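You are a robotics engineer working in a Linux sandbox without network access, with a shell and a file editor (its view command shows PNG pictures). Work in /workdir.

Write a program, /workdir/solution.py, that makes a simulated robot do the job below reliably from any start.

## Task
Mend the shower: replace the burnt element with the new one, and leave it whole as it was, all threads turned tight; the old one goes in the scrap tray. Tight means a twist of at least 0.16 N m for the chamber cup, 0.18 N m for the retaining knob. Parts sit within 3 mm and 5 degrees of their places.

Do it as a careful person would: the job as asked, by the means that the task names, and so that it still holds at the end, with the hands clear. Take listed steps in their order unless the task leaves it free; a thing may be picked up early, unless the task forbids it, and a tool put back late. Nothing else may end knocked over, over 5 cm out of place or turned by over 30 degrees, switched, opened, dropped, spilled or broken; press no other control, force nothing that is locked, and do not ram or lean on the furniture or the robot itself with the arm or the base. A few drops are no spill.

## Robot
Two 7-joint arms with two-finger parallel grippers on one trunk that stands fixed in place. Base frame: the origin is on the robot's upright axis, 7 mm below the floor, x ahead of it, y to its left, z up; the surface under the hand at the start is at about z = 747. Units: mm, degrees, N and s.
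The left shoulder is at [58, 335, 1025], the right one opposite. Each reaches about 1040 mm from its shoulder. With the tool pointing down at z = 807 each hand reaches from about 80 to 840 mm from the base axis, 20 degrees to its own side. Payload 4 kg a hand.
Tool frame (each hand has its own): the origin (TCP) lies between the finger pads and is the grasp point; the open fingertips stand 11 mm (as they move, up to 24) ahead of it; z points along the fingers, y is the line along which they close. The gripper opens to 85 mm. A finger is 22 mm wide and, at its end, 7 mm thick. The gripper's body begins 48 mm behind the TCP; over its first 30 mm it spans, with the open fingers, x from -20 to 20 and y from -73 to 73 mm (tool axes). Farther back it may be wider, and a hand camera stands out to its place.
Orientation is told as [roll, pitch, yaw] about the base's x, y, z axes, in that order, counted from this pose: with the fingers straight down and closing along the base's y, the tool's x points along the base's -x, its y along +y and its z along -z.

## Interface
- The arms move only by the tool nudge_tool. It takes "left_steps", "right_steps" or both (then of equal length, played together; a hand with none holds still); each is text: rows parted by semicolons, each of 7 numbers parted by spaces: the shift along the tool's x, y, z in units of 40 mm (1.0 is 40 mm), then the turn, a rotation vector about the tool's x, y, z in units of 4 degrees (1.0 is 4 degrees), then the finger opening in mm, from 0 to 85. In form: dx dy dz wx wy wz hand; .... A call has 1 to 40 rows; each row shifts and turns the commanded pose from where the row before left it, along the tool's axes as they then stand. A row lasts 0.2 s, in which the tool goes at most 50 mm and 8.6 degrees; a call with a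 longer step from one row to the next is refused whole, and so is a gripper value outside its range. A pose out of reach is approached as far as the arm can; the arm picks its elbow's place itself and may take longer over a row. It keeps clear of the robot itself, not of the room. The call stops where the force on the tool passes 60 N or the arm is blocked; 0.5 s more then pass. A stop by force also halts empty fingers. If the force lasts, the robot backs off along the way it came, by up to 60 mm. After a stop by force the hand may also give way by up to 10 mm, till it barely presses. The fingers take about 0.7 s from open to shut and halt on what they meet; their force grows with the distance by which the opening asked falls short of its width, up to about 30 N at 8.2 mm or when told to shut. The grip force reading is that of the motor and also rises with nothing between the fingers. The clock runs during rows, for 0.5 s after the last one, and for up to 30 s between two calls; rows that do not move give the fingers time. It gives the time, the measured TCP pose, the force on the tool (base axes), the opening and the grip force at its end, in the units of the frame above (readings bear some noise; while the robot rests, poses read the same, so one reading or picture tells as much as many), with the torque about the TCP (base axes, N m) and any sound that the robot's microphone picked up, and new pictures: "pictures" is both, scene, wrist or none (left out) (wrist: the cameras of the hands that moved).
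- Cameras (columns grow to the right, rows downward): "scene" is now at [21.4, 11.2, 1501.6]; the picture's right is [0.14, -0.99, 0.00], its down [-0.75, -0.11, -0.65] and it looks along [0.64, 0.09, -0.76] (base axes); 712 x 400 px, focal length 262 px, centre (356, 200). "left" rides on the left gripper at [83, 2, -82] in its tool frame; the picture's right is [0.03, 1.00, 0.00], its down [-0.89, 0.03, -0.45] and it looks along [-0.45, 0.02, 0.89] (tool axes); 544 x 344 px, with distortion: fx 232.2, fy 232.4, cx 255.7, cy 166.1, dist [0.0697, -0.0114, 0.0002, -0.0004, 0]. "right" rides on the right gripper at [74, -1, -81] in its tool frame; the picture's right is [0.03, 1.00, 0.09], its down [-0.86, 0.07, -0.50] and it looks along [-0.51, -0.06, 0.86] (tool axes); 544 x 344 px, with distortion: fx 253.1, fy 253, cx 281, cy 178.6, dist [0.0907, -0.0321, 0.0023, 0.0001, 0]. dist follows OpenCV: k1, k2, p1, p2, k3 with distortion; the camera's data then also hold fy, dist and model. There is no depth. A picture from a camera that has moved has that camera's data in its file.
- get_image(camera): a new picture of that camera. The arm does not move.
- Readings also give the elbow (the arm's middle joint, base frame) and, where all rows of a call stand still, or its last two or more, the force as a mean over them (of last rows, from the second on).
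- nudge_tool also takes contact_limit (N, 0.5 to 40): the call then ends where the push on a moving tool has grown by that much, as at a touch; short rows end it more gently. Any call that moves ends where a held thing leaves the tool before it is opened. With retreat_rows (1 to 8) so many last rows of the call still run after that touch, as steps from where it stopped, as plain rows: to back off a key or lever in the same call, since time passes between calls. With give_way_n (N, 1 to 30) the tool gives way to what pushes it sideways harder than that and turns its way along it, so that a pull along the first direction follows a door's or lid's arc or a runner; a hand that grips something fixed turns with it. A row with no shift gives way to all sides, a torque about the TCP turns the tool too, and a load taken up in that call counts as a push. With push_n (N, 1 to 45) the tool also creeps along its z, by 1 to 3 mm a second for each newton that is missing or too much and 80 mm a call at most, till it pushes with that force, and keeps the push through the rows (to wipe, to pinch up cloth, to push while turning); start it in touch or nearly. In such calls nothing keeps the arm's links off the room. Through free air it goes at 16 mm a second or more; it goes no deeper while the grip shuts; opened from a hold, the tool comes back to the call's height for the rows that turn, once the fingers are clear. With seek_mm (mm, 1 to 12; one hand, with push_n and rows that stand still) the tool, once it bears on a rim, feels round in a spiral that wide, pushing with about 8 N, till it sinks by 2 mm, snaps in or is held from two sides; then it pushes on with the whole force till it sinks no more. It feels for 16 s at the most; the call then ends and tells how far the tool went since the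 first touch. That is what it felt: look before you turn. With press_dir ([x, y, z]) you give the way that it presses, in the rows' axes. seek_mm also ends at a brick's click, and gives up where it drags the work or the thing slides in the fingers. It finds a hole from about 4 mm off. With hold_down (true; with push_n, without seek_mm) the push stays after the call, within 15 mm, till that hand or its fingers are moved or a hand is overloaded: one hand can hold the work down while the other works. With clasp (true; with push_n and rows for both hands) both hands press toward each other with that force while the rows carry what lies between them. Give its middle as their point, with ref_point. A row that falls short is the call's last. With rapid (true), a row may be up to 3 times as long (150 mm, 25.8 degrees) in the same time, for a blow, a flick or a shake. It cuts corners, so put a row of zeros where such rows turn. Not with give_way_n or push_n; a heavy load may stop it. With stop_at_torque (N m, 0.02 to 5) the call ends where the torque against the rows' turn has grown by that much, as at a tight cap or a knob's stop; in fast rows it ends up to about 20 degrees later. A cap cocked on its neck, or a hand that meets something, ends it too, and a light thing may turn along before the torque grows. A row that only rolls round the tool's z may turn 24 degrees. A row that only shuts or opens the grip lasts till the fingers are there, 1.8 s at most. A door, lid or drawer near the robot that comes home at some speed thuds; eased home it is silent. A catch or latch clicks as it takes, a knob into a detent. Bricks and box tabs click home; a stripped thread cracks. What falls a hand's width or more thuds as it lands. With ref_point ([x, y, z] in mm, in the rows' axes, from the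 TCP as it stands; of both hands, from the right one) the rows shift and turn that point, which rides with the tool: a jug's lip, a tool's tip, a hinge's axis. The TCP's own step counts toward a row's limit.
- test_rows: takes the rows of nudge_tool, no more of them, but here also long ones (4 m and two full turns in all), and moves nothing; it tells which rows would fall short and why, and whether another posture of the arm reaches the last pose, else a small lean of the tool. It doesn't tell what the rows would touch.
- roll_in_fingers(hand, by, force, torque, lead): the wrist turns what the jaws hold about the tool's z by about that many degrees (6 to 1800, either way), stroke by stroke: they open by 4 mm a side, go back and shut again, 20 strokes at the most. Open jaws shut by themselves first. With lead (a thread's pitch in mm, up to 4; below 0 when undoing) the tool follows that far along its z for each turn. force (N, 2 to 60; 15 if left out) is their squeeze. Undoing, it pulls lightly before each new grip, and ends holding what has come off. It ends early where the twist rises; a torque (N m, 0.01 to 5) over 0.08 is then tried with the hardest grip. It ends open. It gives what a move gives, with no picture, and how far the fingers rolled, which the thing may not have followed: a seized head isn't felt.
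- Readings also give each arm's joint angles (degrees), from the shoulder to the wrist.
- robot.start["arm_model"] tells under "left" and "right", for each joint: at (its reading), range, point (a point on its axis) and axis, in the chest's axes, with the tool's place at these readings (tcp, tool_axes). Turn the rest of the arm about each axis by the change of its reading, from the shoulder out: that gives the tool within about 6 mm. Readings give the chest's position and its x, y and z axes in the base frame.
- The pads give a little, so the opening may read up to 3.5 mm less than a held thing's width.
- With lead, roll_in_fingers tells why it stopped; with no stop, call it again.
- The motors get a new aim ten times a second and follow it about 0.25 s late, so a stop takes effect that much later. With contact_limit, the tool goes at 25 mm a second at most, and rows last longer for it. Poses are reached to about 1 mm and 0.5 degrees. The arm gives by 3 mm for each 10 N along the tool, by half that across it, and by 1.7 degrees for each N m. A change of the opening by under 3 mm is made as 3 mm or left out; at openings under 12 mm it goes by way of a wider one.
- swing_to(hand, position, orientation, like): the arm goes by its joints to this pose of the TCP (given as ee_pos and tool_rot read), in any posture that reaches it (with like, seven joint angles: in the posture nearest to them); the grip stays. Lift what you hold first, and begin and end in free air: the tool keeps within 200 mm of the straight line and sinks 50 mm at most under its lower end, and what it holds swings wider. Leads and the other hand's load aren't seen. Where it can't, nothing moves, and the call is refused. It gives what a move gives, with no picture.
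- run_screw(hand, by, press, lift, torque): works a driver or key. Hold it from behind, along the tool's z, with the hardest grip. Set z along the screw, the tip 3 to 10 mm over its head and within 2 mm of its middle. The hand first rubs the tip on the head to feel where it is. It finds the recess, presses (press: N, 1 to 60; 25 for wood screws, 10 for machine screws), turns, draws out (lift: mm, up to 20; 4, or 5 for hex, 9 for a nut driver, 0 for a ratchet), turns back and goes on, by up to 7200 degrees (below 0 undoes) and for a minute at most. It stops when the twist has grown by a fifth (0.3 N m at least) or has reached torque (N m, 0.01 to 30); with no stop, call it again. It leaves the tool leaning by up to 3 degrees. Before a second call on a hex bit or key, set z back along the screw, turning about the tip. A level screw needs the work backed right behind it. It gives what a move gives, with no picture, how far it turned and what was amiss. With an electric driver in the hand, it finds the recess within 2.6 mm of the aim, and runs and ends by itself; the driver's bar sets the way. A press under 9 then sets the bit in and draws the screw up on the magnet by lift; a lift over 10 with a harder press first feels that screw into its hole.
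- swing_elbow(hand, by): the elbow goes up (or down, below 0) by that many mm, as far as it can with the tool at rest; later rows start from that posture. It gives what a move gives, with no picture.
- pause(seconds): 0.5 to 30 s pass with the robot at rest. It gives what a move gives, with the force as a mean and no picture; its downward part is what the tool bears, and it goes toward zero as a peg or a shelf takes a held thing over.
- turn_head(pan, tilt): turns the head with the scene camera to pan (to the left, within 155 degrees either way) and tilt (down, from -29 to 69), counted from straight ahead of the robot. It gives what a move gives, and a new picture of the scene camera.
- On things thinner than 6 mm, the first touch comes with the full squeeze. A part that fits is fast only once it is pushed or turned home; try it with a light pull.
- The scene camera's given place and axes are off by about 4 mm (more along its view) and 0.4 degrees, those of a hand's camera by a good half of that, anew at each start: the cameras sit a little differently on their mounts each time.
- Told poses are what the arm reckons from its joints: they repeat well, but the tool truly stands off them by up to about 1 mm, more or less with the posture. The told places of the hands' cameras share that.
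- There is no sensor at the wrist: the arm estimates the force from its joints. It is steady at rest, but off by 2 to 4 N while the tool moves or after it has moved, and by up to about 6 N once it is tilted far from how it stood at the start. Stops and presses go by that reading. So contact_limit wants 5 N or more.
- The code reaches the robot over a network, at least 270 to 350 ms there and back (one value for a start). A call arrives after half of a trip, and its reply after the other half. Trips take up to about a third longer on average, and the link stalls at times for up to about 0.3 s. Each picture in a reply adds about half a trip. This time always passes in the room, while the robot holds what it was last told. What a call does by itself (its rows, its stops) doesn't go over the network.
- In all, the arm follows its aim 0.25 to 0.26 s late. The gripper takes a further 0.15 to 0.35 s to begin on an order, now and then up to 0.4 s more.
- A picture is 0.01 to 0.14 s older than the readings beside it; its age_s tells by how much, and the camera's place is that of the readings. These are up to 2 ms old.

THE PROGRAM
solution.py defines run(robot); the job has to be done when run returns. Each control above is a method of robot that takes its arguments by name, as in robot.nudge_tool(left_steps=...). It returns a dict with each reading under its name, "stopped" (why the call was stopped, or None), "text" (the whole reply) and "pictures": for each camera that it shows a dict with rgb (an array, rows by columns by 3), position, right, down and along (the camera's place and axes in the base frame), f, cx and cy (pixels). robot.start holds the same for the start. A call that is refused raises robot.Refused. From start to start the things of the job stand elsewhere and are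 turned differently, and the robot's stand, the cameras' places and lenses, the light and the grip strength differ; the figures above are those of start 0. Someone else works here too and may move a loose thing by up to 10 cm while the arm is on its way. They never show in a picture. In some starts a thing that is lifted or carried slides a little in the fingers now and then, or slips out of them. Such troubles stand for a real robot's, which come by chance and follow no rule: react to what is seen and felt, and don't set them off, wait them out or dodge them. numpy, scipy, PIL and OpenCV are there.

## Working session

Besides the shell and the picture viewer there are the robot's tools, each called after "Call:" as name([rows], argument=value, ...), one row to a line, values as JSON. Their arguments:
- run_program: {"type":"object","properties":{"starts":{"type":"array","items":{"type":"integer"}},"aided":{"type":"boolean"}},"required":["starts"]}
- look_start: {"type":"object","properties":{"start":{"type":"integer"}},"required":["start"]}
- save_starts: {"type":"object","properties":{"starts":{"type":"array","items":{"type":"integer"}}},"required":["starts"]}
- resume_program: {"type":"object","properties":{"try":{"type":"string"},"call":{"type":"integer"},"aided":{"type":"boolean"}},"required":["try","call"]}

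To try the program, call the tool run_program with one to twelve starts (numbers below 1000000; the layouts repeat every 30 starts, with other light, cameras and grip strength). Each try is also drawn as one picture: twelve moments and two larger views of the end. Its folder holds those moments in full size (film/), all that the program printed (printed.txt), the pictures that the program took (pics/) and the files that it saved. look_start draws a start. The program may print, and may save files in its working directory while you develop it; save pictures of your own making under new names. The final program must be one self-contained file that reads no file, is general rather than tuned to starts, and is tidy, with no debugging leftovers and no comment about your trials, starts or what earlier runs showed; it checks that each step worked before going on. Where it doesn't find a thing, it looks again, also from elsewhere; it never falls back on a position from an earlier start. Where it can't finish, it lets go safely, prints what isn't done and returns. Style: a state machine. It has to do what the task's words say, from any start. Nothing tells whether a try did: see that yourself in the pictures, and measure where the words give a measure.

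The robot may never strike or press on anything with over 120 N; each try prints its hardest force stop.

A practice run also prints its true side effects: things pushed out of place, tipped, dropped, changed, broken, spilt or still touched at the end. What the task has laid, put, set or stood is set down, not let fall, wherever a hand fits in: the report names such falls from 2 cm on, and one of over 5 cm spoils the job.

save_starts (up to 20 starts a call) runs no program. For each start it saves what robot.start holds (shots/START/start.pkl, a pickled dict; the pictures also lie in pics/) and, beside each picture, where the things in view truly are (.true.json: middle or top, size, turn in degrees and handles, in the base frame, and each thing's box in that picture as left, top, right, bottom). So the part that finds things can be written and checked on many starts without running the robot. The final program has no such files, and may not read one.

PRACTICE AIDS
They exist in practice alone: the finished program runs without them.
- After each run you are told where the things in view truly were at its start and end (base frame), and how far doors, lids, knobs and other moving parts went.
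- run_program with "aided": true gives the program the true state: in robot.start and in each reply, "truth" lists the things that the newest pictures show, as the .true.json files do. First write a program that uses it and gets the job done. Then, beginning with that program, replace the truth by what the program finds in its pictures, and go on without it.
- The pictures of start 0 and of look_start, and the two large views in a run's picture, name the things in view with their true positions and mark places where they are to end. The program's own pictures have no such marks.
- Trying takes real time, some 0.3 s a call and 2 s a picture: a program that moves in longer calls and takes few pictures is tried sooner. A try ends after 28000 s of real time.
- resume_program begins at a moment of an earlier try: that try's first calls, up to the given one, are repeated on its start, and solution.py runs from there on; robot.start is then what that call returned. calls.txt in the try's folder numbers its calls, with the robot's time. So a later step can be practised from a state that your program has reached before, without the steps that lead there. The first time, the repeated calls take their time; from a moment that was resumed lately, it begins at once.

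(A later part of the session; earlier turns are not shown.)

Call:
run_program(starts=[239,240,241,242,243,244,245,246,247,248,249,250])

```text
start 239: the program ran to its end; ended at 1081 s after 407 calls; force stops 0; side effects: none; picture: runs/049_start239/film.png
truly, at the start (base frame, mm): spray plate middle [598.0, -96.0, 842.0], turned -98.0 degrees; new element middle [526.0, -284.0, 759.0], turned 128.0 degrees; retaining knob middle [598.0, -96.0, 876.0], turned -98.0 degrees; scrap tray top [731.0, 89.0, 750.0], turned 112.0 degrees; clamped shower body middle [618.0, -99.0, 784.0], turned -98.0 degrees
truly, at the end (base frame, mm): spray plate middle [598.0, -95.0, 842.0], turned -115.0 degrees; retaining knob middle [598.0, -95.0, 876.0], turned -37.0 degrees; burnt element middle [731.0, 88.0, 772.0], turned 155.0 degrees; scrap tray top [731.0, 89.0, 750.0], turned 112.0 degrees
The cup took a twist of 0.62 N m.
close_shower: the plate slipped out of the fingers
The knob took a twist of 0.42 N m.
The shower is mended.

start 240: the program ran to its end; ended at 960 s after 366 calls; force stops 0; side effects: none; picture: runs/049_start240/film.png
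truly, at the start (base frame, mm): spray plate middle [660.0, 42.0, 859.0], turned -94.0 degrees; new element middle [614.0, -224.0, 772.0], turned -106.0 degrees; retaining knob middle [660.0, 42.0, 894.0], turned -94.0 degrees; scrap tray top [782.0, 272.0, 762.0], turned 49.0 degrees
truly, at the end (base frame, mm): spray plate middle [661.0, 42.0, 859.0], turned -101.0 degrees; retaining knob middle [661.0, 42.0, 894.0], turned 148.0 degrees; burnt element middle [782.0, 273.0, 786.0], turned -25.0 degrees; scrap tray top [782.0, 272.0, 762.0], turned 49.0 degrees
The cup took a twist of 0.66 N m.
The knob took a twist of 0.59 N m.
The shower is mended.

start 241: the program ran to its end; ended at 536 s after 222 calls; force stops 0; side effects: none; picture: runs/049_start241/film.png
truly, at the start (base frame, mm): spray plate middle [681.0, -55.0, 852.0], turned -110.0 degrees; new element middle [642.0, -158.0, 760.0], turned -162.0 degrees; retaining knob middle [681.0, -55.0, 889.0], turned -110.0 degrees; scrap tray top [803.0, 196.0, 750.0], turned 70.0 degrees
truly, at the end (base frame, mm): spray plate middle [681.0, -54.0, 852.0], turned 163.0 degrees; retaining knob middle [681.0, -54.0, 889.0], turned 158.0 degrees; burnt element middle [803.0, 197.0, 775.0], turned -35.0 degrees; scrap tray top [803.0, 196.0, 750.0], turned 70.0 degrees
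The cover took a twist of 0.66 N m.
The shower is mended.

start 242: the program ran to its end; ended at 545 s after 218 calls; force stops 0; side effects: none; picture: runs/049_start242/film.png
truly, at the start (base frame, mm): spray plate middle [623.0, 40.0, 851.0], turned -104.0 degrees; new element middle [595.0, -211.0, 765.0], turned -62.0 degrees; retaining knob middle [623.0, 40.0, 885.0], turned -104.0 degrees; scrap tray top [737.0, 239.0, 755.0], turned 84.0 degrees; clamped shower body middle [644.0, 35.0, 791.0], turned -104.0 degrees
truly, at the end (base frame, mm): spray plate middle [623.0, 41.0, 851.0], turned 152.0 degrees; retaining knob middle [623.0, 41.0, 885.0], turned 147.0 degrees; burnt element middle [738.0, 239.0, 779.0], turned 136.0 degrees; scrap tray top [737.0, 239.0, 755.0], turned 84.0 degrees
The cover took a twist of 0.50 N m.
The shower is mended.

start 243: the program ran to its end; ended at 602 s after 255 calls; force stops 0; side effects: none; picture: runs/049_start243/film.png
truly, at the start (base frame, mm): spray plate middle [640.0, -8.0, 857.0], turned -96.0 degrees; new element middle [537.0, -261.0, 763.0], turned -122.0 degrees; retaining knob middle [640.0, -8.0, 893.0], turned -96.0 degrees; scrap tray top [755.0, 203.0, 757.0], turned 57.0 degrees; clamped shower body middle [662.0, -10.0, 794.0], turned -96.0 degrees
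truly, at the end (base frame, mm): spray plate middle [640.0, -8.0, 857.0], turned 118.0 degrees; retaining knob middle [640.0, -8.0, 893.0], turned 107.0 degrees; burnt element middle [754.0, 203.0, 781.0], turned 114.0 degrees; scrap tray top [755.0, 203.0, 757.0], turned 57.0 degrees
stand_new_element: the new element slipped out of the fingers
The cover took a twist of 0.72 N m.
The shower is mended.

start 244: the program ran to its end; ended at 1036 s after 390 calls; force stops 0; side effects: none; picture: runs/049_start244/film.png
truly, at the start (base frame, mm): spray plate middle [649.0, -62.0, 845.0], turned -94.0 degrees; new element middle [593.0, -166.0, 762.0], turned -102.0 degrees; retaining knob middle [649.0, -62.0, 878.0], turned -94.0 degrees; scrap tray top [775.0, 147.0, 753.0], turned 91.0 degrees; clamped shower body middle [669.0, -63.0, 787.0], turned -94.0 degrees
truly, at the end (base frame, mm): spray plate middle [649.0, -62.0, 845.0], turned -145.0 degrees; new element middle [649.0, -62.0, 832.0], turned -59.0 degrees; retaining knob middle [649.0, -62.0, 878.0], turned -86.0 degrees; burnt element middle [780.0, 145.0, 775.0], turned 144.0 degrees; scrap tray top [775.0, 146.0, 753.0], turned 91.0 degrees
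The cup took a twist of 0.72 N m.
The knob took a twist of 0.67 N m.
The shower is mended.

start 245: the program ran to its end; ended at 1016 s after 379 calls; force stops 0; side effects: none; picture: runs/049_start245/film.png
truly, at the start (base frame, mm): spray plate middle [665.0, -74.0, 834.0], turned -84.0 degrees; new element middle [629.0, -207.0, 754.0], turned 154.0 degrees; retaining knob middle [665.0, -74.0, 866.0], turned -84.0 degrees; scrap tray top [767.0, 182.0, 746.0], turned -19.0 degrees; clamped shower body middle [684.0, -72.0, 779.0], turned -84.0 degrees
truly, at the end (base frame, mm): spray plate middle [666.0, -73.0, 834.0], turned -122.0 degrees; chamber cup middle [665.0, -73.0, 837.0], turned -144.0 degrees; retaining knob middle [665.0, -73.0, 866.0], turned 49.0 degrees; burnt element middle [766.0, 182.0, 768.0], turned -7.0 degrees; scrap tray top [767.0, 182.0, 746.0], turned -19.0 degrees
The cup took a twist of 0.48 N m.
The knob took a twist of 0.43 N m.
The shower is mended.

start 246: the program ran to its end; ended at 1017 s after 420 calls; force stops 0; side effects: none; picture: runs/049_start246/film.png
truly, at the start (base frame, mm): spray plate middle [694.0, -49.0, 846.0], turned -67.0 degrees; new element middle [575.0, -214.0, 753.0], turned -170.0 degrees; retaining knob middle [694.0, -49.0, 879.0], turned -67.0 degrees; scrap tray top [765.0, 205.0, 756.0], turned 58.0 degrees; clamped shower body middle [712.0, -41.0, 789.0], turned -67.0 degrees
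truly, at the end (base frame, mm): spray plate middle [695.0, -49.0, 846.0], turned -101.0 degrees; chamber cup middle [694.0, -49.0, 849.0], turned -9.0 degrees; retaining knob middle [694.0, -49.0, 879.0], turned 129.0 degrees; burnt element middle [766.0, 205.0, 778.0], turned -98.0 degrees; scrap tray top [766.0, 205.0, 756.0], turned 58.0 degrees
The cup took a twist of 0.63 N m.
The knob took a twist of 0.59 N m.
The shower is mended.

start 247: the program ran to its end; ended at 550 s after 210 calls; force stops 0; side effects: none; picture: runs/049_start247/film.png
truly, at the start (base frame, mm): spray plate middle [666.0, -18.0, 853.0], turned -78.0 degrees; new element middle [525.0, -170.0, 757.0], turned 162.0 degrees; retaining knob middle [666.0, -18.0, 887.0], turned -78.0 degrees; scrap tray top [735.0, 222.0, 759.0], turned 180.0 degrees
truly, at the end (base frame, mm): spray plate middle [666.0, -18.0, 853.0], turned 167.0 degrees; retaining knob middle [666.0, -18.0, 887.0], turned 161.0 degrees; burnt element middle [734.0, 221.0, 782.0], turned 73.0 degrees; scrap tray top [736.0, 222.0, 759.0], turned 180.0 degrees
The cover took a twist of 0.49 N m.
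The shower is mended.

start 248: the program ran to its end; ended at 526 s after 210 calls; force stops 0; side effects: none; picture: runs/049_start248/film.png
truly, at the start (base frame, mm): spray plate middle [674.0, 50.0, 846.0], turned -108.0 degrees; new element middle [597.0, -125.0, 756.0], turned -114.0 degrees; retaining knob middle [674.0, 50.0, 883.0], turned -108.0 degrees; scrap tray top [785.0, 286.0, 746.0], turned -7.0 degrees
truly, at the end (base frame, mm): spray plate middle [674.0, 50.0, 846.0], turned -79.0 degrees; retaining knob middle [674.0, 50.0, 883.0], turned -85.0 degrees; burnt element middle [786.0, 286.0, 770.0], turned 145.0 degrees; scrap tray top [785.0, 286.0, 746.0], turned -7.0 degrees
The cover took a twist of 0.44 N m.
The shower is mended.

start 249: the program ran to its end; ended at 954 s after 370 calls; force stops 0; side effects: none; picture: runs/049_start249/film.png
truly, at the start (base frame, mm): spray plate middle [636.0, -45.0, 839.0], turned -76.0 degrees; new element middle [484.0, -208.0, 744.0], turned 166.0 degrees; retaining knob middle [636.0, -45.0, 873.0], turned -76.0 degrees; scrap tray top [706.0, 186.0, 746.0], turned 85.0 degrees; clamped shower body middle [656.0, -40.0, 781.0], turned -76.0 degrees
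truly, at the end (base frame, mm): spray plate middle [635.0, -47.0, 839.0], turned -110.0 degrees; retaining knob middle [635.0, -46.0, 873.0], turned -28.0 degrees; burnt element middle [706.0, 186.0, 769.0], turned -1.0 degrees; scrap tray top [706.0, 186.0, 746.0], turned 85.0 degrees
The cup took a twist of 0.52 N m.
The knob took a twist of 0.49 N m.
The shower is mended.

start 250: the program ran to its end; ended at 1123 s after 442 calls; force stops 0; side effects: none; picture: runs/049_start250/film.png
truly, at the start (base frame, mm): spray plate middle [642.0, -81.0, 853.0], turned -70.0 degrees; new element middle [598.0, -318.0, 773.0], turned -169.0 degrees; retaining knob middle [642.0, -81.0, 885.0], turned -70.0 degrees; scrap tray top [764.0, 147.0, 764.0], turned 34.0 degrees; clamped shower body middle [661.0, -74.0, 797.0], turned -70.0 degrees
truly, at the end (base frame, mm): spray plate middle [642.0, -81.0, 853.0], turned -106.0 degrees; chamber cup middle [642.0, -81.0, 856.0], turned 95.0 degrees; retaining knob middle [642.0, -81.0, 885.0], turned 61.0 degrees; burnt element middle [768.0, 147.0, 785.0], turned 168.0 degrees; scrap tray top [764.0, 147.0, 764.0], turned 34.0 degrees
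The cup took a twist of 0.47 N m.
close_shower: the plate does not find its way in
The knob took a twist of 0.47 N m.
The shower is mended.
```

```bash
cd /workdir && ls runs/049_start250/film | tr '\n' ' '; python3 - <<'EOF'
import cv2,glob,numpy as np,os
ims=[]
for s in range(239,251):
    d=f'runs/049_start{s}'
    f=cv2.imread(d+'/film.png')[660:860,190:470]
    w=sorted(glob.glob(d+'/pics/*.png'),key=lambda p:int(os.path.basename(p).split('_')[0]))[-1]
    w=cv2.resize(cv2.imread(w)[:,100:444],(200,200),interpolation=cv2.INTER_AREA)
    im=np.hstack([f,w]); cv2.putText(im,str(s),(4,16),0,0.6,(255,255,255),2); ims.append(im)
cv2.imwrite('pics/m.png',np.vstack([np.hstack(ims[i:i+3]) for i in range(0,12,3)]))
EOF
md5sum solution.py runs/049_start250/solution.py; grep -n '#' solution.py | grep -v -- '----' | sed 's/.*#/#/' | cut -c1-120
```

```text
00_0s.png 01_35s.png 02_76s.png 03_124s.png 04_178s.png 05_258s.png 06_367s.png 07_512s.png 08_712s.png 09_836s.png 10_976s.png 11_1123s.png 5b689f779ea754322ca0ed33769c0b6f  solution.py
5b689f779ea754322ca0ed33769c0b6f  runs/049_start250/solution.py
# height of the face with the spray holes, if it has one
# its slope when lying
# over the mat
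# of the circles of spray holes
# so many dark dots may match those circles by chance
# handle: the ring to grip; seat: the foot's height over the mat; entry: how far over its seat
# the part stands at most once it has found its way in; pitch and turns: those of its thread
# cup, plate and knob in one piece
# Each paint's redness, blueness and brightness (logarithms, against white) and their spreads.
# toppled onto its rim and head
# of the work surface, good for the first look only
# at the shower's foot, with x toward the post of its stand
# blocks round the spots where something could not be set down
# the gripper's full opening
# kept from things while travelling
# the same with a load, which may have slid in the fingers
# N, the change of force that counts as a touch
# how far the wrist rolls to either side
# shares of the stretched arm's length
# the commanded pose
# the commanded opening
# the part that the fingers are round
# that part while it is carried, and its pose in the tool
# works off a lasting offset, move by move
# N m: ends a quick stroke
# N m: the twist aimed at, and the least accepted; the readings are rough
# N, tried in turn on the element's push fit
# N, less than the shower weighs
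# the camera's mount error and its colour of white
# the shower's foot, as this arm reckons it
# its colour doesn't tell its ends apart
# which is just as grey
# so the pads bear the post's weight
# setbacks put up with: of one state in a row, and in all
# the last two: an unusable picture
# where the shower's stand was found
```

View /workdir/pics/m.png

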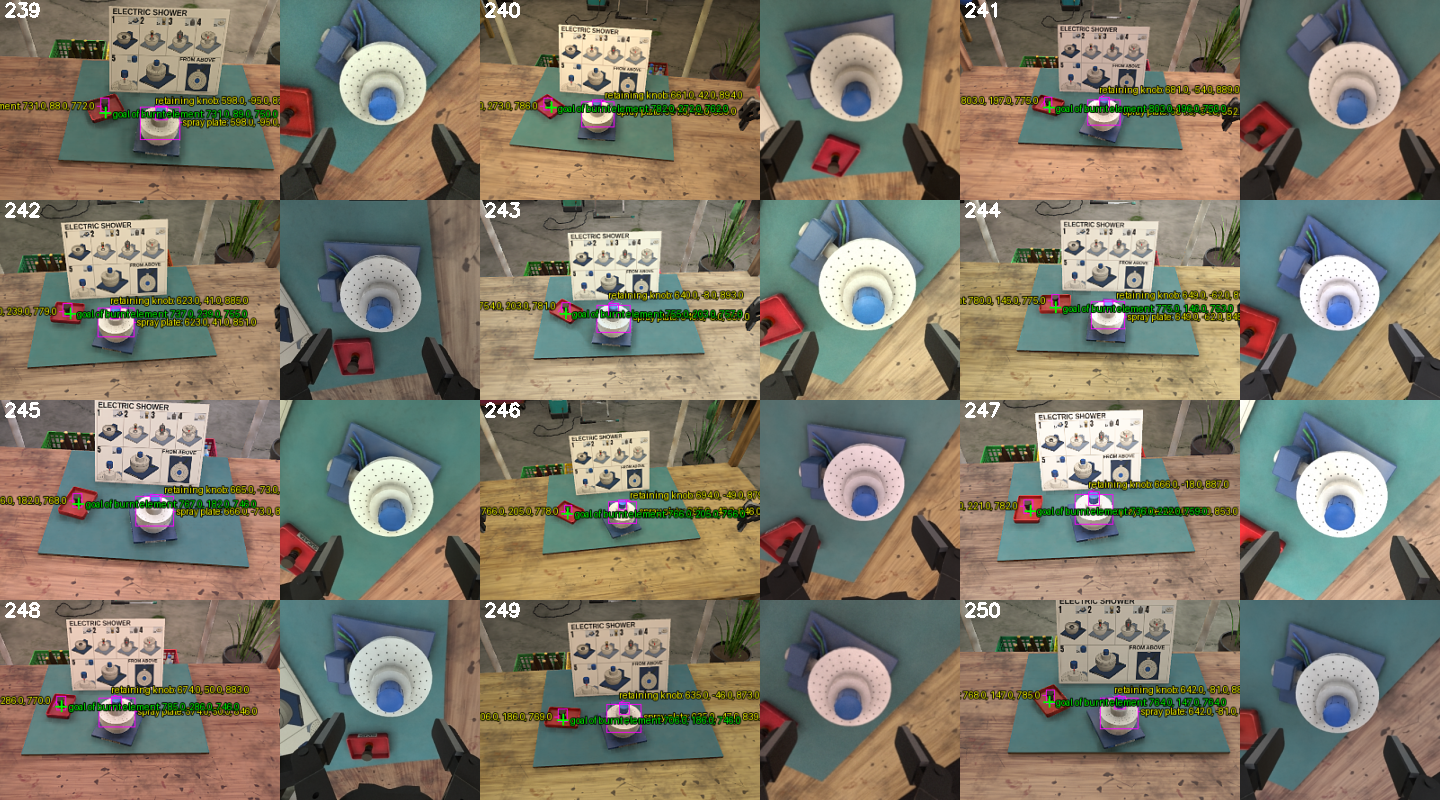

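Call:
run_program(starts=[251,252,253,254,255,256,257,258,259,260,261,262])

```text
start 251: the program ran to its end; ended at 1061 s after 400 calls; force stops 0; side effects: none; picture: runs/050_start251/film.png
truly, at the start (base frame, mm): spray plate middle [656.0, -22.0, 846.0], turned -83.0 degrees; new element middle [664.0, -204.0, 762.0], turned -154.0 degrees; retaining knob middle [656.0, -22.0, 879.0], turned -83.0 degrees; scrap tray top [788.0, 213.0, 752.0], turned 95.0 degrees
truly, at the end (base frame, mm): spray plate middle [657.0, -22.0, 846.0], turned -68.0 degrees; chamber cup middle [656.0, -22.0, 849.0], turned 172.0 degrees; retaining knob middle [656.0, -22.0, 879.0], turned 109.0 degrees; burnt element middle [789.0, 212.0, 775.0], turned -10.0 degrees; scrap tray top [788.0, 213.0, 752.0], turned 95.0 degrees
The cup took a twist of 0.49 N m.
The knob took a twist of 0.54 N m.
The shower is mended.

start 252: the program ran to its end; ended at 636 s after 247 calls; force stops 0; side effects: none; picture: runs/050_start252/film.png
truly, at the start (base frame, mm): spray plate middle [624.0, 31.0, 844.0], turned -77.0 degrees; new element middle [573.0, -208.0, 761.0], turned -82.0 degrees; retaining knob middle [624.0, 31.0, 877.0], turned -77.0 degrees; scrap tray top [725.0, 265.0, 752.0], turned -130.0 degrees; clamped shower body middle [644.0, 35.0, 786.0], turned -77.0 degrees
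truly, at the end (base frame, mm): spray plate middle [624.0, 31.0, 844.0], turned 13.0 degrees; retaining knob middle [624.0, 31.0, 877.0], turned 6.0 degrees; burnt element middle [724.0, 264.0, 774.0], turned 164.0 degrees; scrap tray top [725.0, 265.0, 752.0], turned -130.0 degrees; scrap tray middle [725.0, 265.0, 759.0], turned -130.0 degrees
close_shower: the cover slipped out of the fingers
The cover took a twist of 0.59 N m.
The shower is mended.

start 253: the program ran to its end; ended at 1082 s after 415 calls; force stops 0; side effects: none; picture: runs/050_start253/film.png
truly, at the start (base frame, mm): spray plate middle [680.0, -33.0, 859.0], turned -95.0 degrees; new element middle [733.0, -178.0, 775.0], turned -122.0 degrees; retaining knob middle [680.0, -33.0, 893.0], turned -95.0 degrees; scrap tray top [777.0, 211.0, 765.0], turned -176.0 degrees
truly, at the end (base frame, mm): spray plate middle [680.0, -31.0, 859.0], turned -123.0 degrees; retaining knob middle [680.0, -32.0, 893.0], turned -85.0 degrees; burnt element middle [776.0, 211.0, 788.0], turned -28.0 degrees; scrap tray top [777.0, 211.0, 765.0], turned -176.0 degrees
The cup took a twist of 0.79 N m.
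The knob took a twist of 0.44 N m.
The shower is mended.

start 254: the program ran to its end; ended at 988 s after 408 calls; force stops 0; side effects: none; picture: runs/050_start254/film.png
truly, at the start (base frame, mm): spray plate middle [629.0, 70.0, 848.0], turned -102.0 degrees; new element middle [598.0, -82.0, 769.0], turned -10.0 degrees; retaining knob middle [629.0, 70.0, 880.0], turned -102.0 degrees; scrap tray top [737.0, 274.0, 760.0], turned -11.0 degrees
truly, at the end (base frame, mm): spray plate middle [629.0, 71.0, 848.0], turned 164.0 degrees; retaining knob middle [629.0, 70.0, 880.0], turned -64.0 degrees; burnt element middle [737.0, 273.0, 781.0], turned 123.0 degrees; scrap tray top [737.0, 274.0, 760.0], turned -11.0 degrees; scrap tray middle [737.0, 274.0, 767.0], turned -11.0 degrees
The cup took a twist of 0.47 N m.
The knob took a twist of 0.44 N m.
The shower is mended.

start 255: the program ran to its end; ended at 490 s after 206 calls; force stops 0; side effects: none; picture: runs/050_start255/film.png
truly, at the start (base frame, mm): spray plate middle [602.0, 11.0, 849.0], turned -80.0 degrees; new element middle [649.0, -226.0, 760.0], turned -87.0 degrees; retaining knob middle [602.0, 11.0, 885.0], turned -80.0 degrees; scrap tray top [729.0, 215.0, 750.0], turned 78.0 degrees; clamped shower body middle [623.0, 14.0, 787.0], turned -80.0 degrees
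truly, at the end (base frame, mm): spray plate middle [602.0, 11.0, 849.0], turned -179.0 degrees; retaining knob middle [602.0, 11.0, 885.0], turned 179.0 degrees; burnt element middle [721.0, 217.0, 774.0], turned -5.0 degrees; scrap tray top [729.0, 215.0, 750.0], turned 78.0 degrees
The cover took a twist of 0.35 N m.
The shower is mended.

start 256: the program ran to its end; ended at 1004 s after 410 calls; force stops 0; side effects: none; picture: runs/050_start256/film.png
truly, at the start (base frame, mm): spray plate middle [628.0, -26.0, 839.0], turned -79.0 degrees; new element middle [700.0, -160.0, 758.0], turned -129.0 degrees; retaining knob middle [628.0, -26.0, 872.0], turned -79.0 degrees; scrap tray top [760.0, 223.0, 749.0], turned -62.0 degrees; clamped shower body middle [648.0, -22.0, 783.0], turned -79.0 degrees
truly, at the end (base frame, mm): spray plate middle [628.0, -27.0, 839.0], turned -111.0 degrees; retaining knob middle [628.0, -27.0, 872.0], turned 84.0 degrees; burnt element middle [758.0, 223.0, 771.0], turned -2.0 degrees; scrap tray top [760.0, 223.0, 749.0], turned -62.0 degrees
The cup took a twist of 0.52 N m.
The knob took a twist of 0.69 N m.
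The shower is mended.

start 257: the program ran to its end; ended at 509 s after 208 calls; force stops 0; side effects: none; picture: runs/050_start257/film.png
truly, at the start (base frame, mm): spray plate middle [618.0, 35.0, 851.0], turned -104.0 degrees; new element middle [571.0, -217.0, 768.0], turned -46.0 degrees; retaining knob middle [618.0, 35.0, 885.0], turned -104.0 degrees; scrap tray top [696.0, 266.0, 759.0], turned -40.0 degrees; clamped shower body middle [638.0, 30.0, 793.0], turned -104.0 degrees
truly, at the end (base frame, mm): spray plate middle [618.0, 34.0, 851.0], turned 104.0 degrees; retaining knob middle [619.0, 34.0, 885.0], turned 95.0 degrees; burnt element middle [695.0, 266.0, 782.0], turned -133.0 degrees; scrap tray top [696.0, 266.0, 759.0], turned -40.0 degrees; scrap tray middle [696.0, 266.0, 766.0], turned -40.0 degrees
The cover took a twist of 0.64 N m.
The shower is mended.

start 258: the program ran to its end; ended at 940 s after 357 calls; force stops 0; side effects: none; picture: runs/050_start258/film.png
truly, at the start (base frame, mm): spray plate middle [618.0, -36.0, 855.0], turned -82.0 degrees; new element middle [470.0, -203.0, 762.0], turned 179.0 degrees; retaining knob middle [618.0, -36.0, 888.0], turned -82.0 degrees; scrap tray top [737.0, 215.0, 765.0], turned 103.0 degrees; clamped shower body middle [638.0, -33.0, 798.0], turned -82.0 degrees
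truly, at the end (base frame, mm): spray plate middle [618.0, -37.0, 855.0], turned -115.0 degrees; chamber cup middle [618.0, -36.0, 859.0], turned -120.0 degrees; retaining knob middle [618.0, -36.0, 888.0], turned 104.0 degrees; burnt element middle [737.0, 214.0, 787.0], turned 98.0 degrees; scrap tray top [738.0, 215.0, 765.0], turned 103.0 degrees
The cup took a twist of 0.61 N m.
The knob took a twist of 0.56 N m.
The shower is mended.

start 259: the program ran to its end; ended at 536 s after 225 calls; force stops 0; side effects: none; picture: runs/050_start259/film.png
truly, at the start (base frame, mm): spray plate middle [646.0, -33.0, 837.0], turned -110.0 degrees; new element middle [718.0, -204.0, 758.0], turned -143.0 degrees; retaining knob middle [646.0, -33.0, 869.0], turned -110.0 degrees; scrap tray top [790.0, 202.0, 749.0], turned -103.0 degrees; clamped shower body middle [664.0, -39.0, 782.0], turned -110.0 degrees; scrap tray middle [790.0, 202.0, 756.0], turned -103.0 degrees
truly, at the end (base frame, mm): spray plate middle [646.0, -34.0, 837.0], turned -110.0 degrees; retaining knob middle [646.0, -33.0, 869.0], turned -130.0 degrees; burnt element middle [794.0, 201.0, 771.0], turned -35.0 degrees; scrap tray top [790.0, 202.0, 749.0], turned -103.0 degrees
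The cover took a twist of 0.56 N m.
The shower is mended.

start 260: the program ran to its end; ended at 1042 s after 398 calls; force stops 0; side effects: none; picture: runs/050_start260/film.png
truly, at the start (base frame, mm): spray plate middle [674.0, -29.0, 841.0], turned -84.0 degrees; new element middle [678.0, -184.0, 759.0], turned -120.0 degrees; retaining knob middle [674.0, -29.0, 874.0], turned -84.0 degrees; scrap tray top [759.0, 189.0, 750.0], turned 93.0 degrees; clamped shower body middle [694.0, -27.0, 783.0], turned -84.0 degrees
truly, at the end (base frame, mm): spray plate middle [673.0, -29.0, 841.0], turned -101.0 degrees; chamber cup middle [674.0, -29.0, 844.0], turned -70.0 degrees; retaining knob middle [674.0, -29.0, 874.0], turned 127.0 degrees; burnt element middle [761.0, 187.0, 772.0], turned 153.0 degrees; scrap tray top [760.0, 188.0, 750.0], turned 93.0 degrees
The cup took a twist of 0.68 N m.
The knob took a twist of 0.37 N m.
The shower is mended.

start 261: the program ran to its end; ended at 511 s after 192 calls; force stops 0; side effects: none; picture: runs/050_start261/film.png
truly, at the start (base frame, mm): spray plate middle [619.0, -33.0, 851.0], turned -109.0 degrees; new element middle [650.0, -279.0, 765.0], turned 64.0 degrees; retaining knob middle [619.0, -33.0, 886.0], turned -109.0 degrees; scrap tray top [718.0, 165.0, 754.0], turned -132.0 degrees
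truly, at the end (base frame, mm): spray plate middle [620.0, -34.0, 851.0], turned -95.0 degrees; retaining knob middle [620.0, -34.0, 886.0], turned -99.0 degrees; burnt element middle [719.0, 163.0, 778.0], turned 147.0 degrees; scrap tray top [718.0, 165.0, 754.0], turned -132.0 degrees
The cover took a twist of 0.55 N m.
The shower is mended.

start 262: the program ran to its end; ended at 540 s after 217 calls; force stops 0; side effects: none; picture: runs/050_start262/film.png
truly, at the start (base frame, mm): spray plate middle [628.0, 106.0, 845.0], turned -83.0 degrees; new element middle [682.0, -57.0, 756.0], turned -137.0 degrees; retaining knob middle [628.0, 106.0, 880.0], turned -83.0 degrees; scrap tray top [724.0, 328.0, 746.0], turned -168.0 degrees; clamped shower body middle [650.0, 109.0, 783.0], turned -83.0 degrees
truly, at the end (base frame, mm): spray plate middle [628.0, 106.0, 845.0], turned -10.0 degrees; retaining knob middle [628.0, 106.0, 880.0], turned -13.0 degrees; burnt element middle [723.0, 328.0, 770.0], turned 157.0 degrees; scrap tray top [724.0, 328.0, 746.0], turned -168.0 degrees; scrap tray middle [724.0, 328.0, 753.0], turned -168.0 degrees
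The cover took a twist of 0.38 N m.
The shower is mended.
```

Call:
run_program(starts=[263,264,265,266,267,268])

```text
start 263: the program ran to its end; ended at 542 s after 212 calls; force stops 0; side effects: none; picture: runs/051_start263/film.png
truly, at the start (base frame, mm): spray plate middle [652.0, 55.0, 857.0], turned -85.0 degrees; new element middle [628.0, -213.0, 769.0], turned 158.0 degrees; retaining knob middle [652.0, 55.0, 892.0], turned -85.0 degrees; scrap tray top [759.0, 272.0, 759.0], turned 178.0 degrees; clamped shower body middle [674.0, 57.0, 796.0], turned -85.0 degrees
truly, at the end (base frame, mm): spray plate middle [652.0, 55.0, 857.0], turned -172.0 degrees; retaining knob middle [652.0, 55.0, 892.0], turned -179.0 degrees; burnt element middle [759.0, 271.0, 783.0], turned 124.0 degrees; scrap tray top [759.0, 272.0, 759.0], turned 178.0 degrees
The cover took a twist of 0.51 N m.
The shower is mended.

start 264: the program ran to its end; ended at 551 s after 216 calls; force stops 0; side effects: none; picture: runs/051_start264/film.png
truly, at the start (base frame, mm): spray plate middle [651.0, 45.0, 852.0], turned -109.0 degrees; new element middle [632.0, -214.0, 765.0], turned 34.0 degrees; retaining knob middle [651.0, 45.0, 887.0], turned -109.0 degrees; scrap tray top [777.0, 255.0, 755.0], turned -93.0 degrees; clamped shower body middle [672.0, 38.0, 791.0], turned -109.0 degrees
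truly, at the end (base frame, mm): spray plate middle [651.0, 45.0, 852.0], turned -65.0 degrees; retaining knob middle [651.0, 45.0, 887.0], turned -70.0 degrees; burnt element middle [778.0, 254.0, 778.0], turned 129.0 degrees; scrap tray top [778.0, 255.0, 755.0], turned -93.0 degrees
The cover took a twist of 0.54 N m.
The shower is mended.

start 265: the program ran to its end; ended at 1056 s after 420 calls; force stops 0; side effects: none; picture: runs/051_start265/film.png
truly, at the start (base frame, mm): spray plate middle [642.0, -38.0, 844.0], turned -84.0 degrees; new element middle [653.0, -187.0, 761.0], turned -96.0 degrees; retaining knob middle [642.0, -38.0, 877.0], turned -84.0 degrees; scrap tray top [792.0, 215.0, 752.0], turned -3.0 degrees; clamped shower body middle [662.0, -36.0, 786.0], turned -84.0 degrees
truly, at the end (base frame, mm): spray plate middle [642.0, -37.0, 844.0], turned -129.0 degrees; chamber cup middle [642.0, -37.0, 847.0], turned -119.0 degrees; retaining knob middle [642.0, -37.0, 877.0], turned 49.0 degrees; burnt element middle [795.0, 215.0, 775.0], turned -27.0 degrees; scrap tray top [792.0, 215.0, 752.0], turned -3.0 degrees
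open_shower: the cup slipped out of the fingers
The cup took a twist of 0.47 N m.
The knob took a twist of 0.49 N m.
The shower is mended.

start 266: the program ran to its end; ended at 586 s after 240 calls; force stops 0; side effects: none; picture: runs/051_start266/film.png
truly, at the start (base frame, mm): spray plate middle [581.0, 13.0, 848.0], turned -101.0 degrees; new element middle [589.0, -103.0, 759.0], turned -101.0 degrees; retaining knob middle [581.0, 13.0, 883.0], turned -101.0 degrees; scrap tray top [711.0, 226.0, 749.0], turned -107.0 degrees
truly, at the end (base frame, mm): spray plate middle [581.0, 13.0, 848.0], turned -137.0 degrees; retaining knob middle [581.0, 13.0, 883.0], turned -141.0 degrees; burnt element middle [710.0, 226.0, 773.0], turned 154.0 degrees; scrap tray top [711.0, 226.0, 749.0], turned -107.0 degrees; scrap tray middle [711.0, 226.0, 755.0], turned -107.0 degrees
stand_new_element: the new element slipped out of the fingers
The cover took a twist of 0.46 N m.
The shower is mended.

start 267: the program ran to its end; ended at 591 s after 260 calls; force stops 0; side effects: none; picture: runs/051_start267/film.png
truly, at the start (base frame, mm): spray plate middle [624.0, -46.0, 859.0], turned -89.0 degrees; new element middle [689.0, -198.0, 769.0], turned -42.0 degrees; retaining knob middle [624.0, -46.0, 894.0], turned -89.0 degrees; scrap tray top [748.0, 162.0, 759.0], turned 87.0 degrees
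truly, at the end (base frame, mm): spray plate middle [624.0, -46.0, 859.0], turned 122.0 degrees; retaining knob middle [624.0, -46.0, 894.0], turned 115.0 degrees; burnt element middle [748.0, 163.0, 783.0], turned 139.0 degrees; scrap tray top [748.0, 162.0, 759.0], turned 87.0 degrees
The cover took a twist of 0.39 N m.
The shower is mended.

start 268: the program ran to its end; ended at 499 s after 207 calls; force stops 0; side effects: none; picture: runs/051_start268/film.png
truly, at the start (base frame, mm): spray plate middle [596.0, -140.0, 845.0], turned -82.0 degrees; new element middle [650.0, -237.0, 757.0], turned -169.0 degrees; retaining knob middle [596.0, -140.0, 880.0], turned -82.0 degrees; scrap tray top [733.0, 95.0, 747.0], turned 120.0 degrees; clamped shower body middle [617.0, -137.0, 784.0], turned -82.0 degrees; scrap tray middle [733.0, 95.0, 754.0], turned 120.0 degrees
truly, at the end (base frame, mm): spray plate middle [596.0, -140.0, 845.0], turned 25.0 degrees; retaining knob middle [596.0, -140.0, 880.0], turned 20.0 degrees; burnt element middle [736.0, 94.0, 771.0], turned 169.0 degrees; scrap tray top [733.0, 95.0, 747.0], turned 120.0 degrees; clamped shower body middle [617.0, -137.0, 784.0], turned -82.0 degrees
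The cover took a twist of 0.53 N m.
The shower is mended.
```

```bash
cd /workdir && python3 - <<'EOF'
import cv2,glob,numpy as np,os
ims=[]
for s in range(251,269):
    d=glob.glob(f'runs/05[01]_start{s}')[0]
    f=cv2.imread(sorted(glob.glob(d+'/film/*.png'))[-1]); H,W=f.shape[:2]
    f=cv2.resize(f[int(.12*H):int(.68*H),int(.27*W):int(.75*W)],(300,190),interpolation=cv2.INTER_AREA)
    w=sorted(glob.glob(d+'/pics/*.png'),key=lambda p:int(os.path.basename(p).split('_')[0]))[-1]
    w=cv2.resize(cv2.imread(w)[:,100:444],(190,190),interpolation=cv2.INTER_AREA)
    im=np.hstack([f,w]); cv2.putText(im,str(s),(4,16),0,0.6,(255,255,255),2); ims.append(im)
cv2.imwrite('pics/m.png',np.vstack([np.hstack(ims[i:i+3]) for i in range(0,18,3)]))
EOF
md5sum solution.py runs/051_start268/solution.py; cat runs/049_*/printed.txt runs/05[01]_*/printed.txt | grep -v twist | sort | uniq -c; cat runs/049_*/printed.txt runs/05[01]_*/printed.txt | grep -o '[0-9.]* N m' | sort -n | sed -n '1p;$p'; cat runs/049_*/printed.txt runs/05[01]_*/printed.txt | grep -c 'The cover took'
```

```text
5b689f779ea754322ca0ed33769c0b6f  solution.py
5b689f779ea754322ca0ed33769c0b6f  runs/051_start268/solution.py
     30 The shower is mended.
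      1 close_shower: the cover slipped out of the fingers
      1 close_shower: the plate does not find its way in
      1 close_shower: the plate slipped out of the fingers
      1 open_shower: the cup slipped out of the fingers
      2 stand_new_element: the new element slipped out of the fingers
0.35 N m
0.79 N m
16
```

View /workdir/pics/m.png

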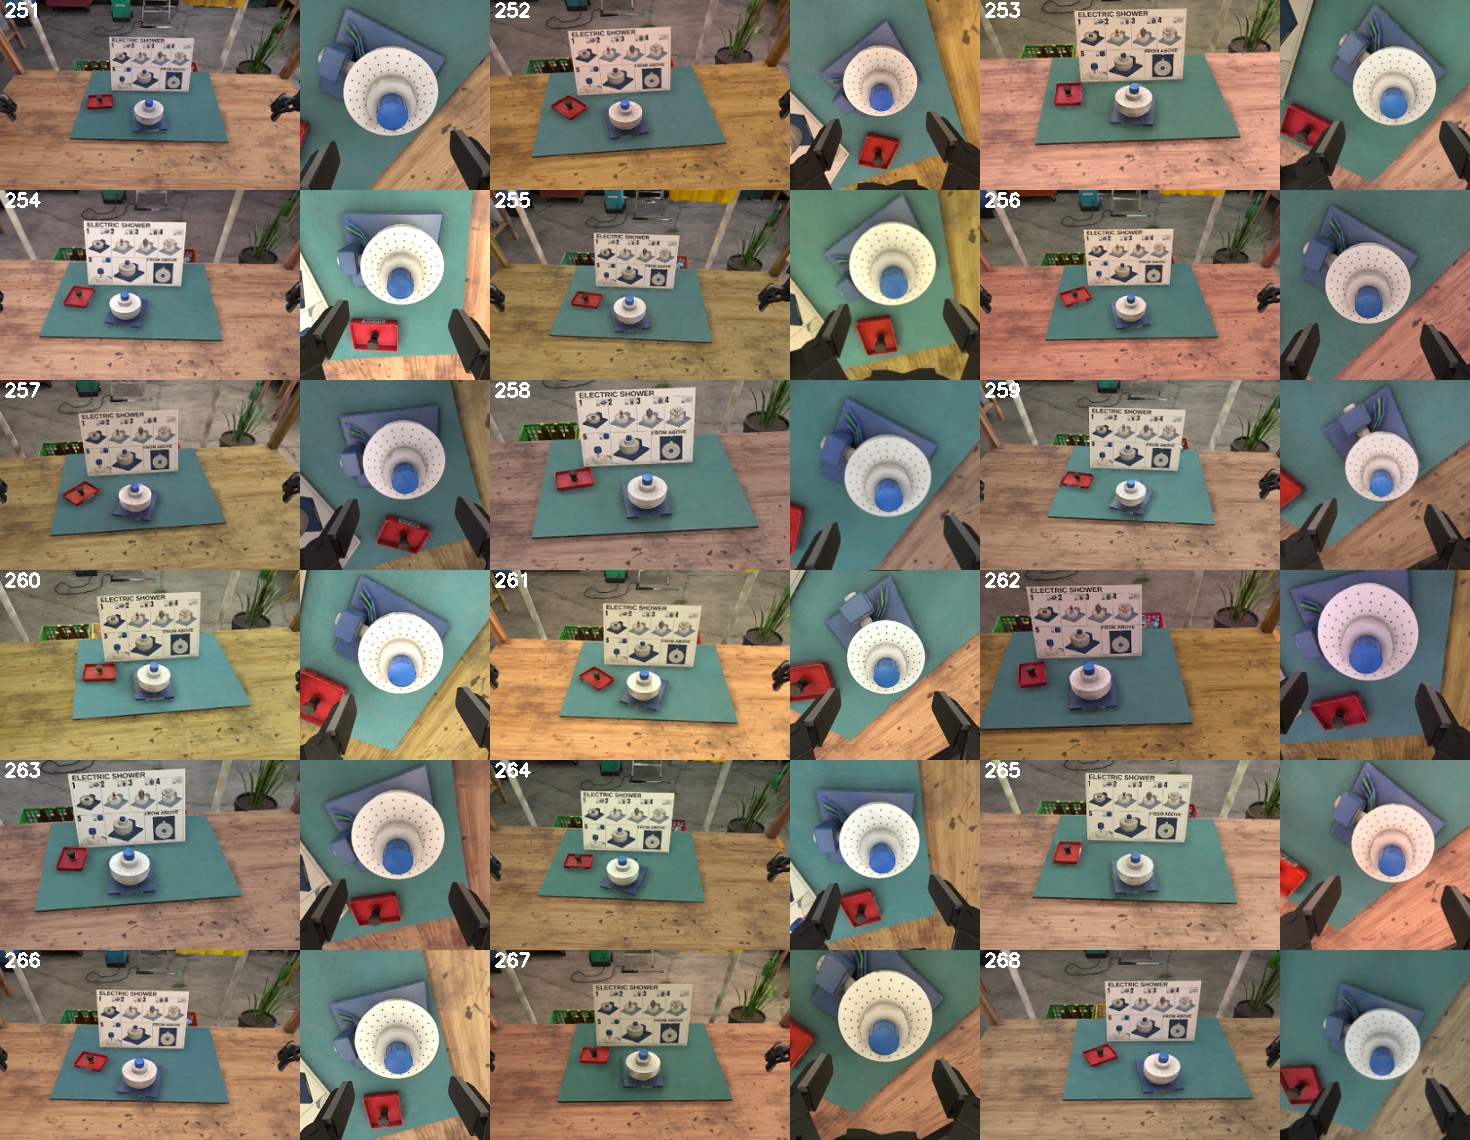

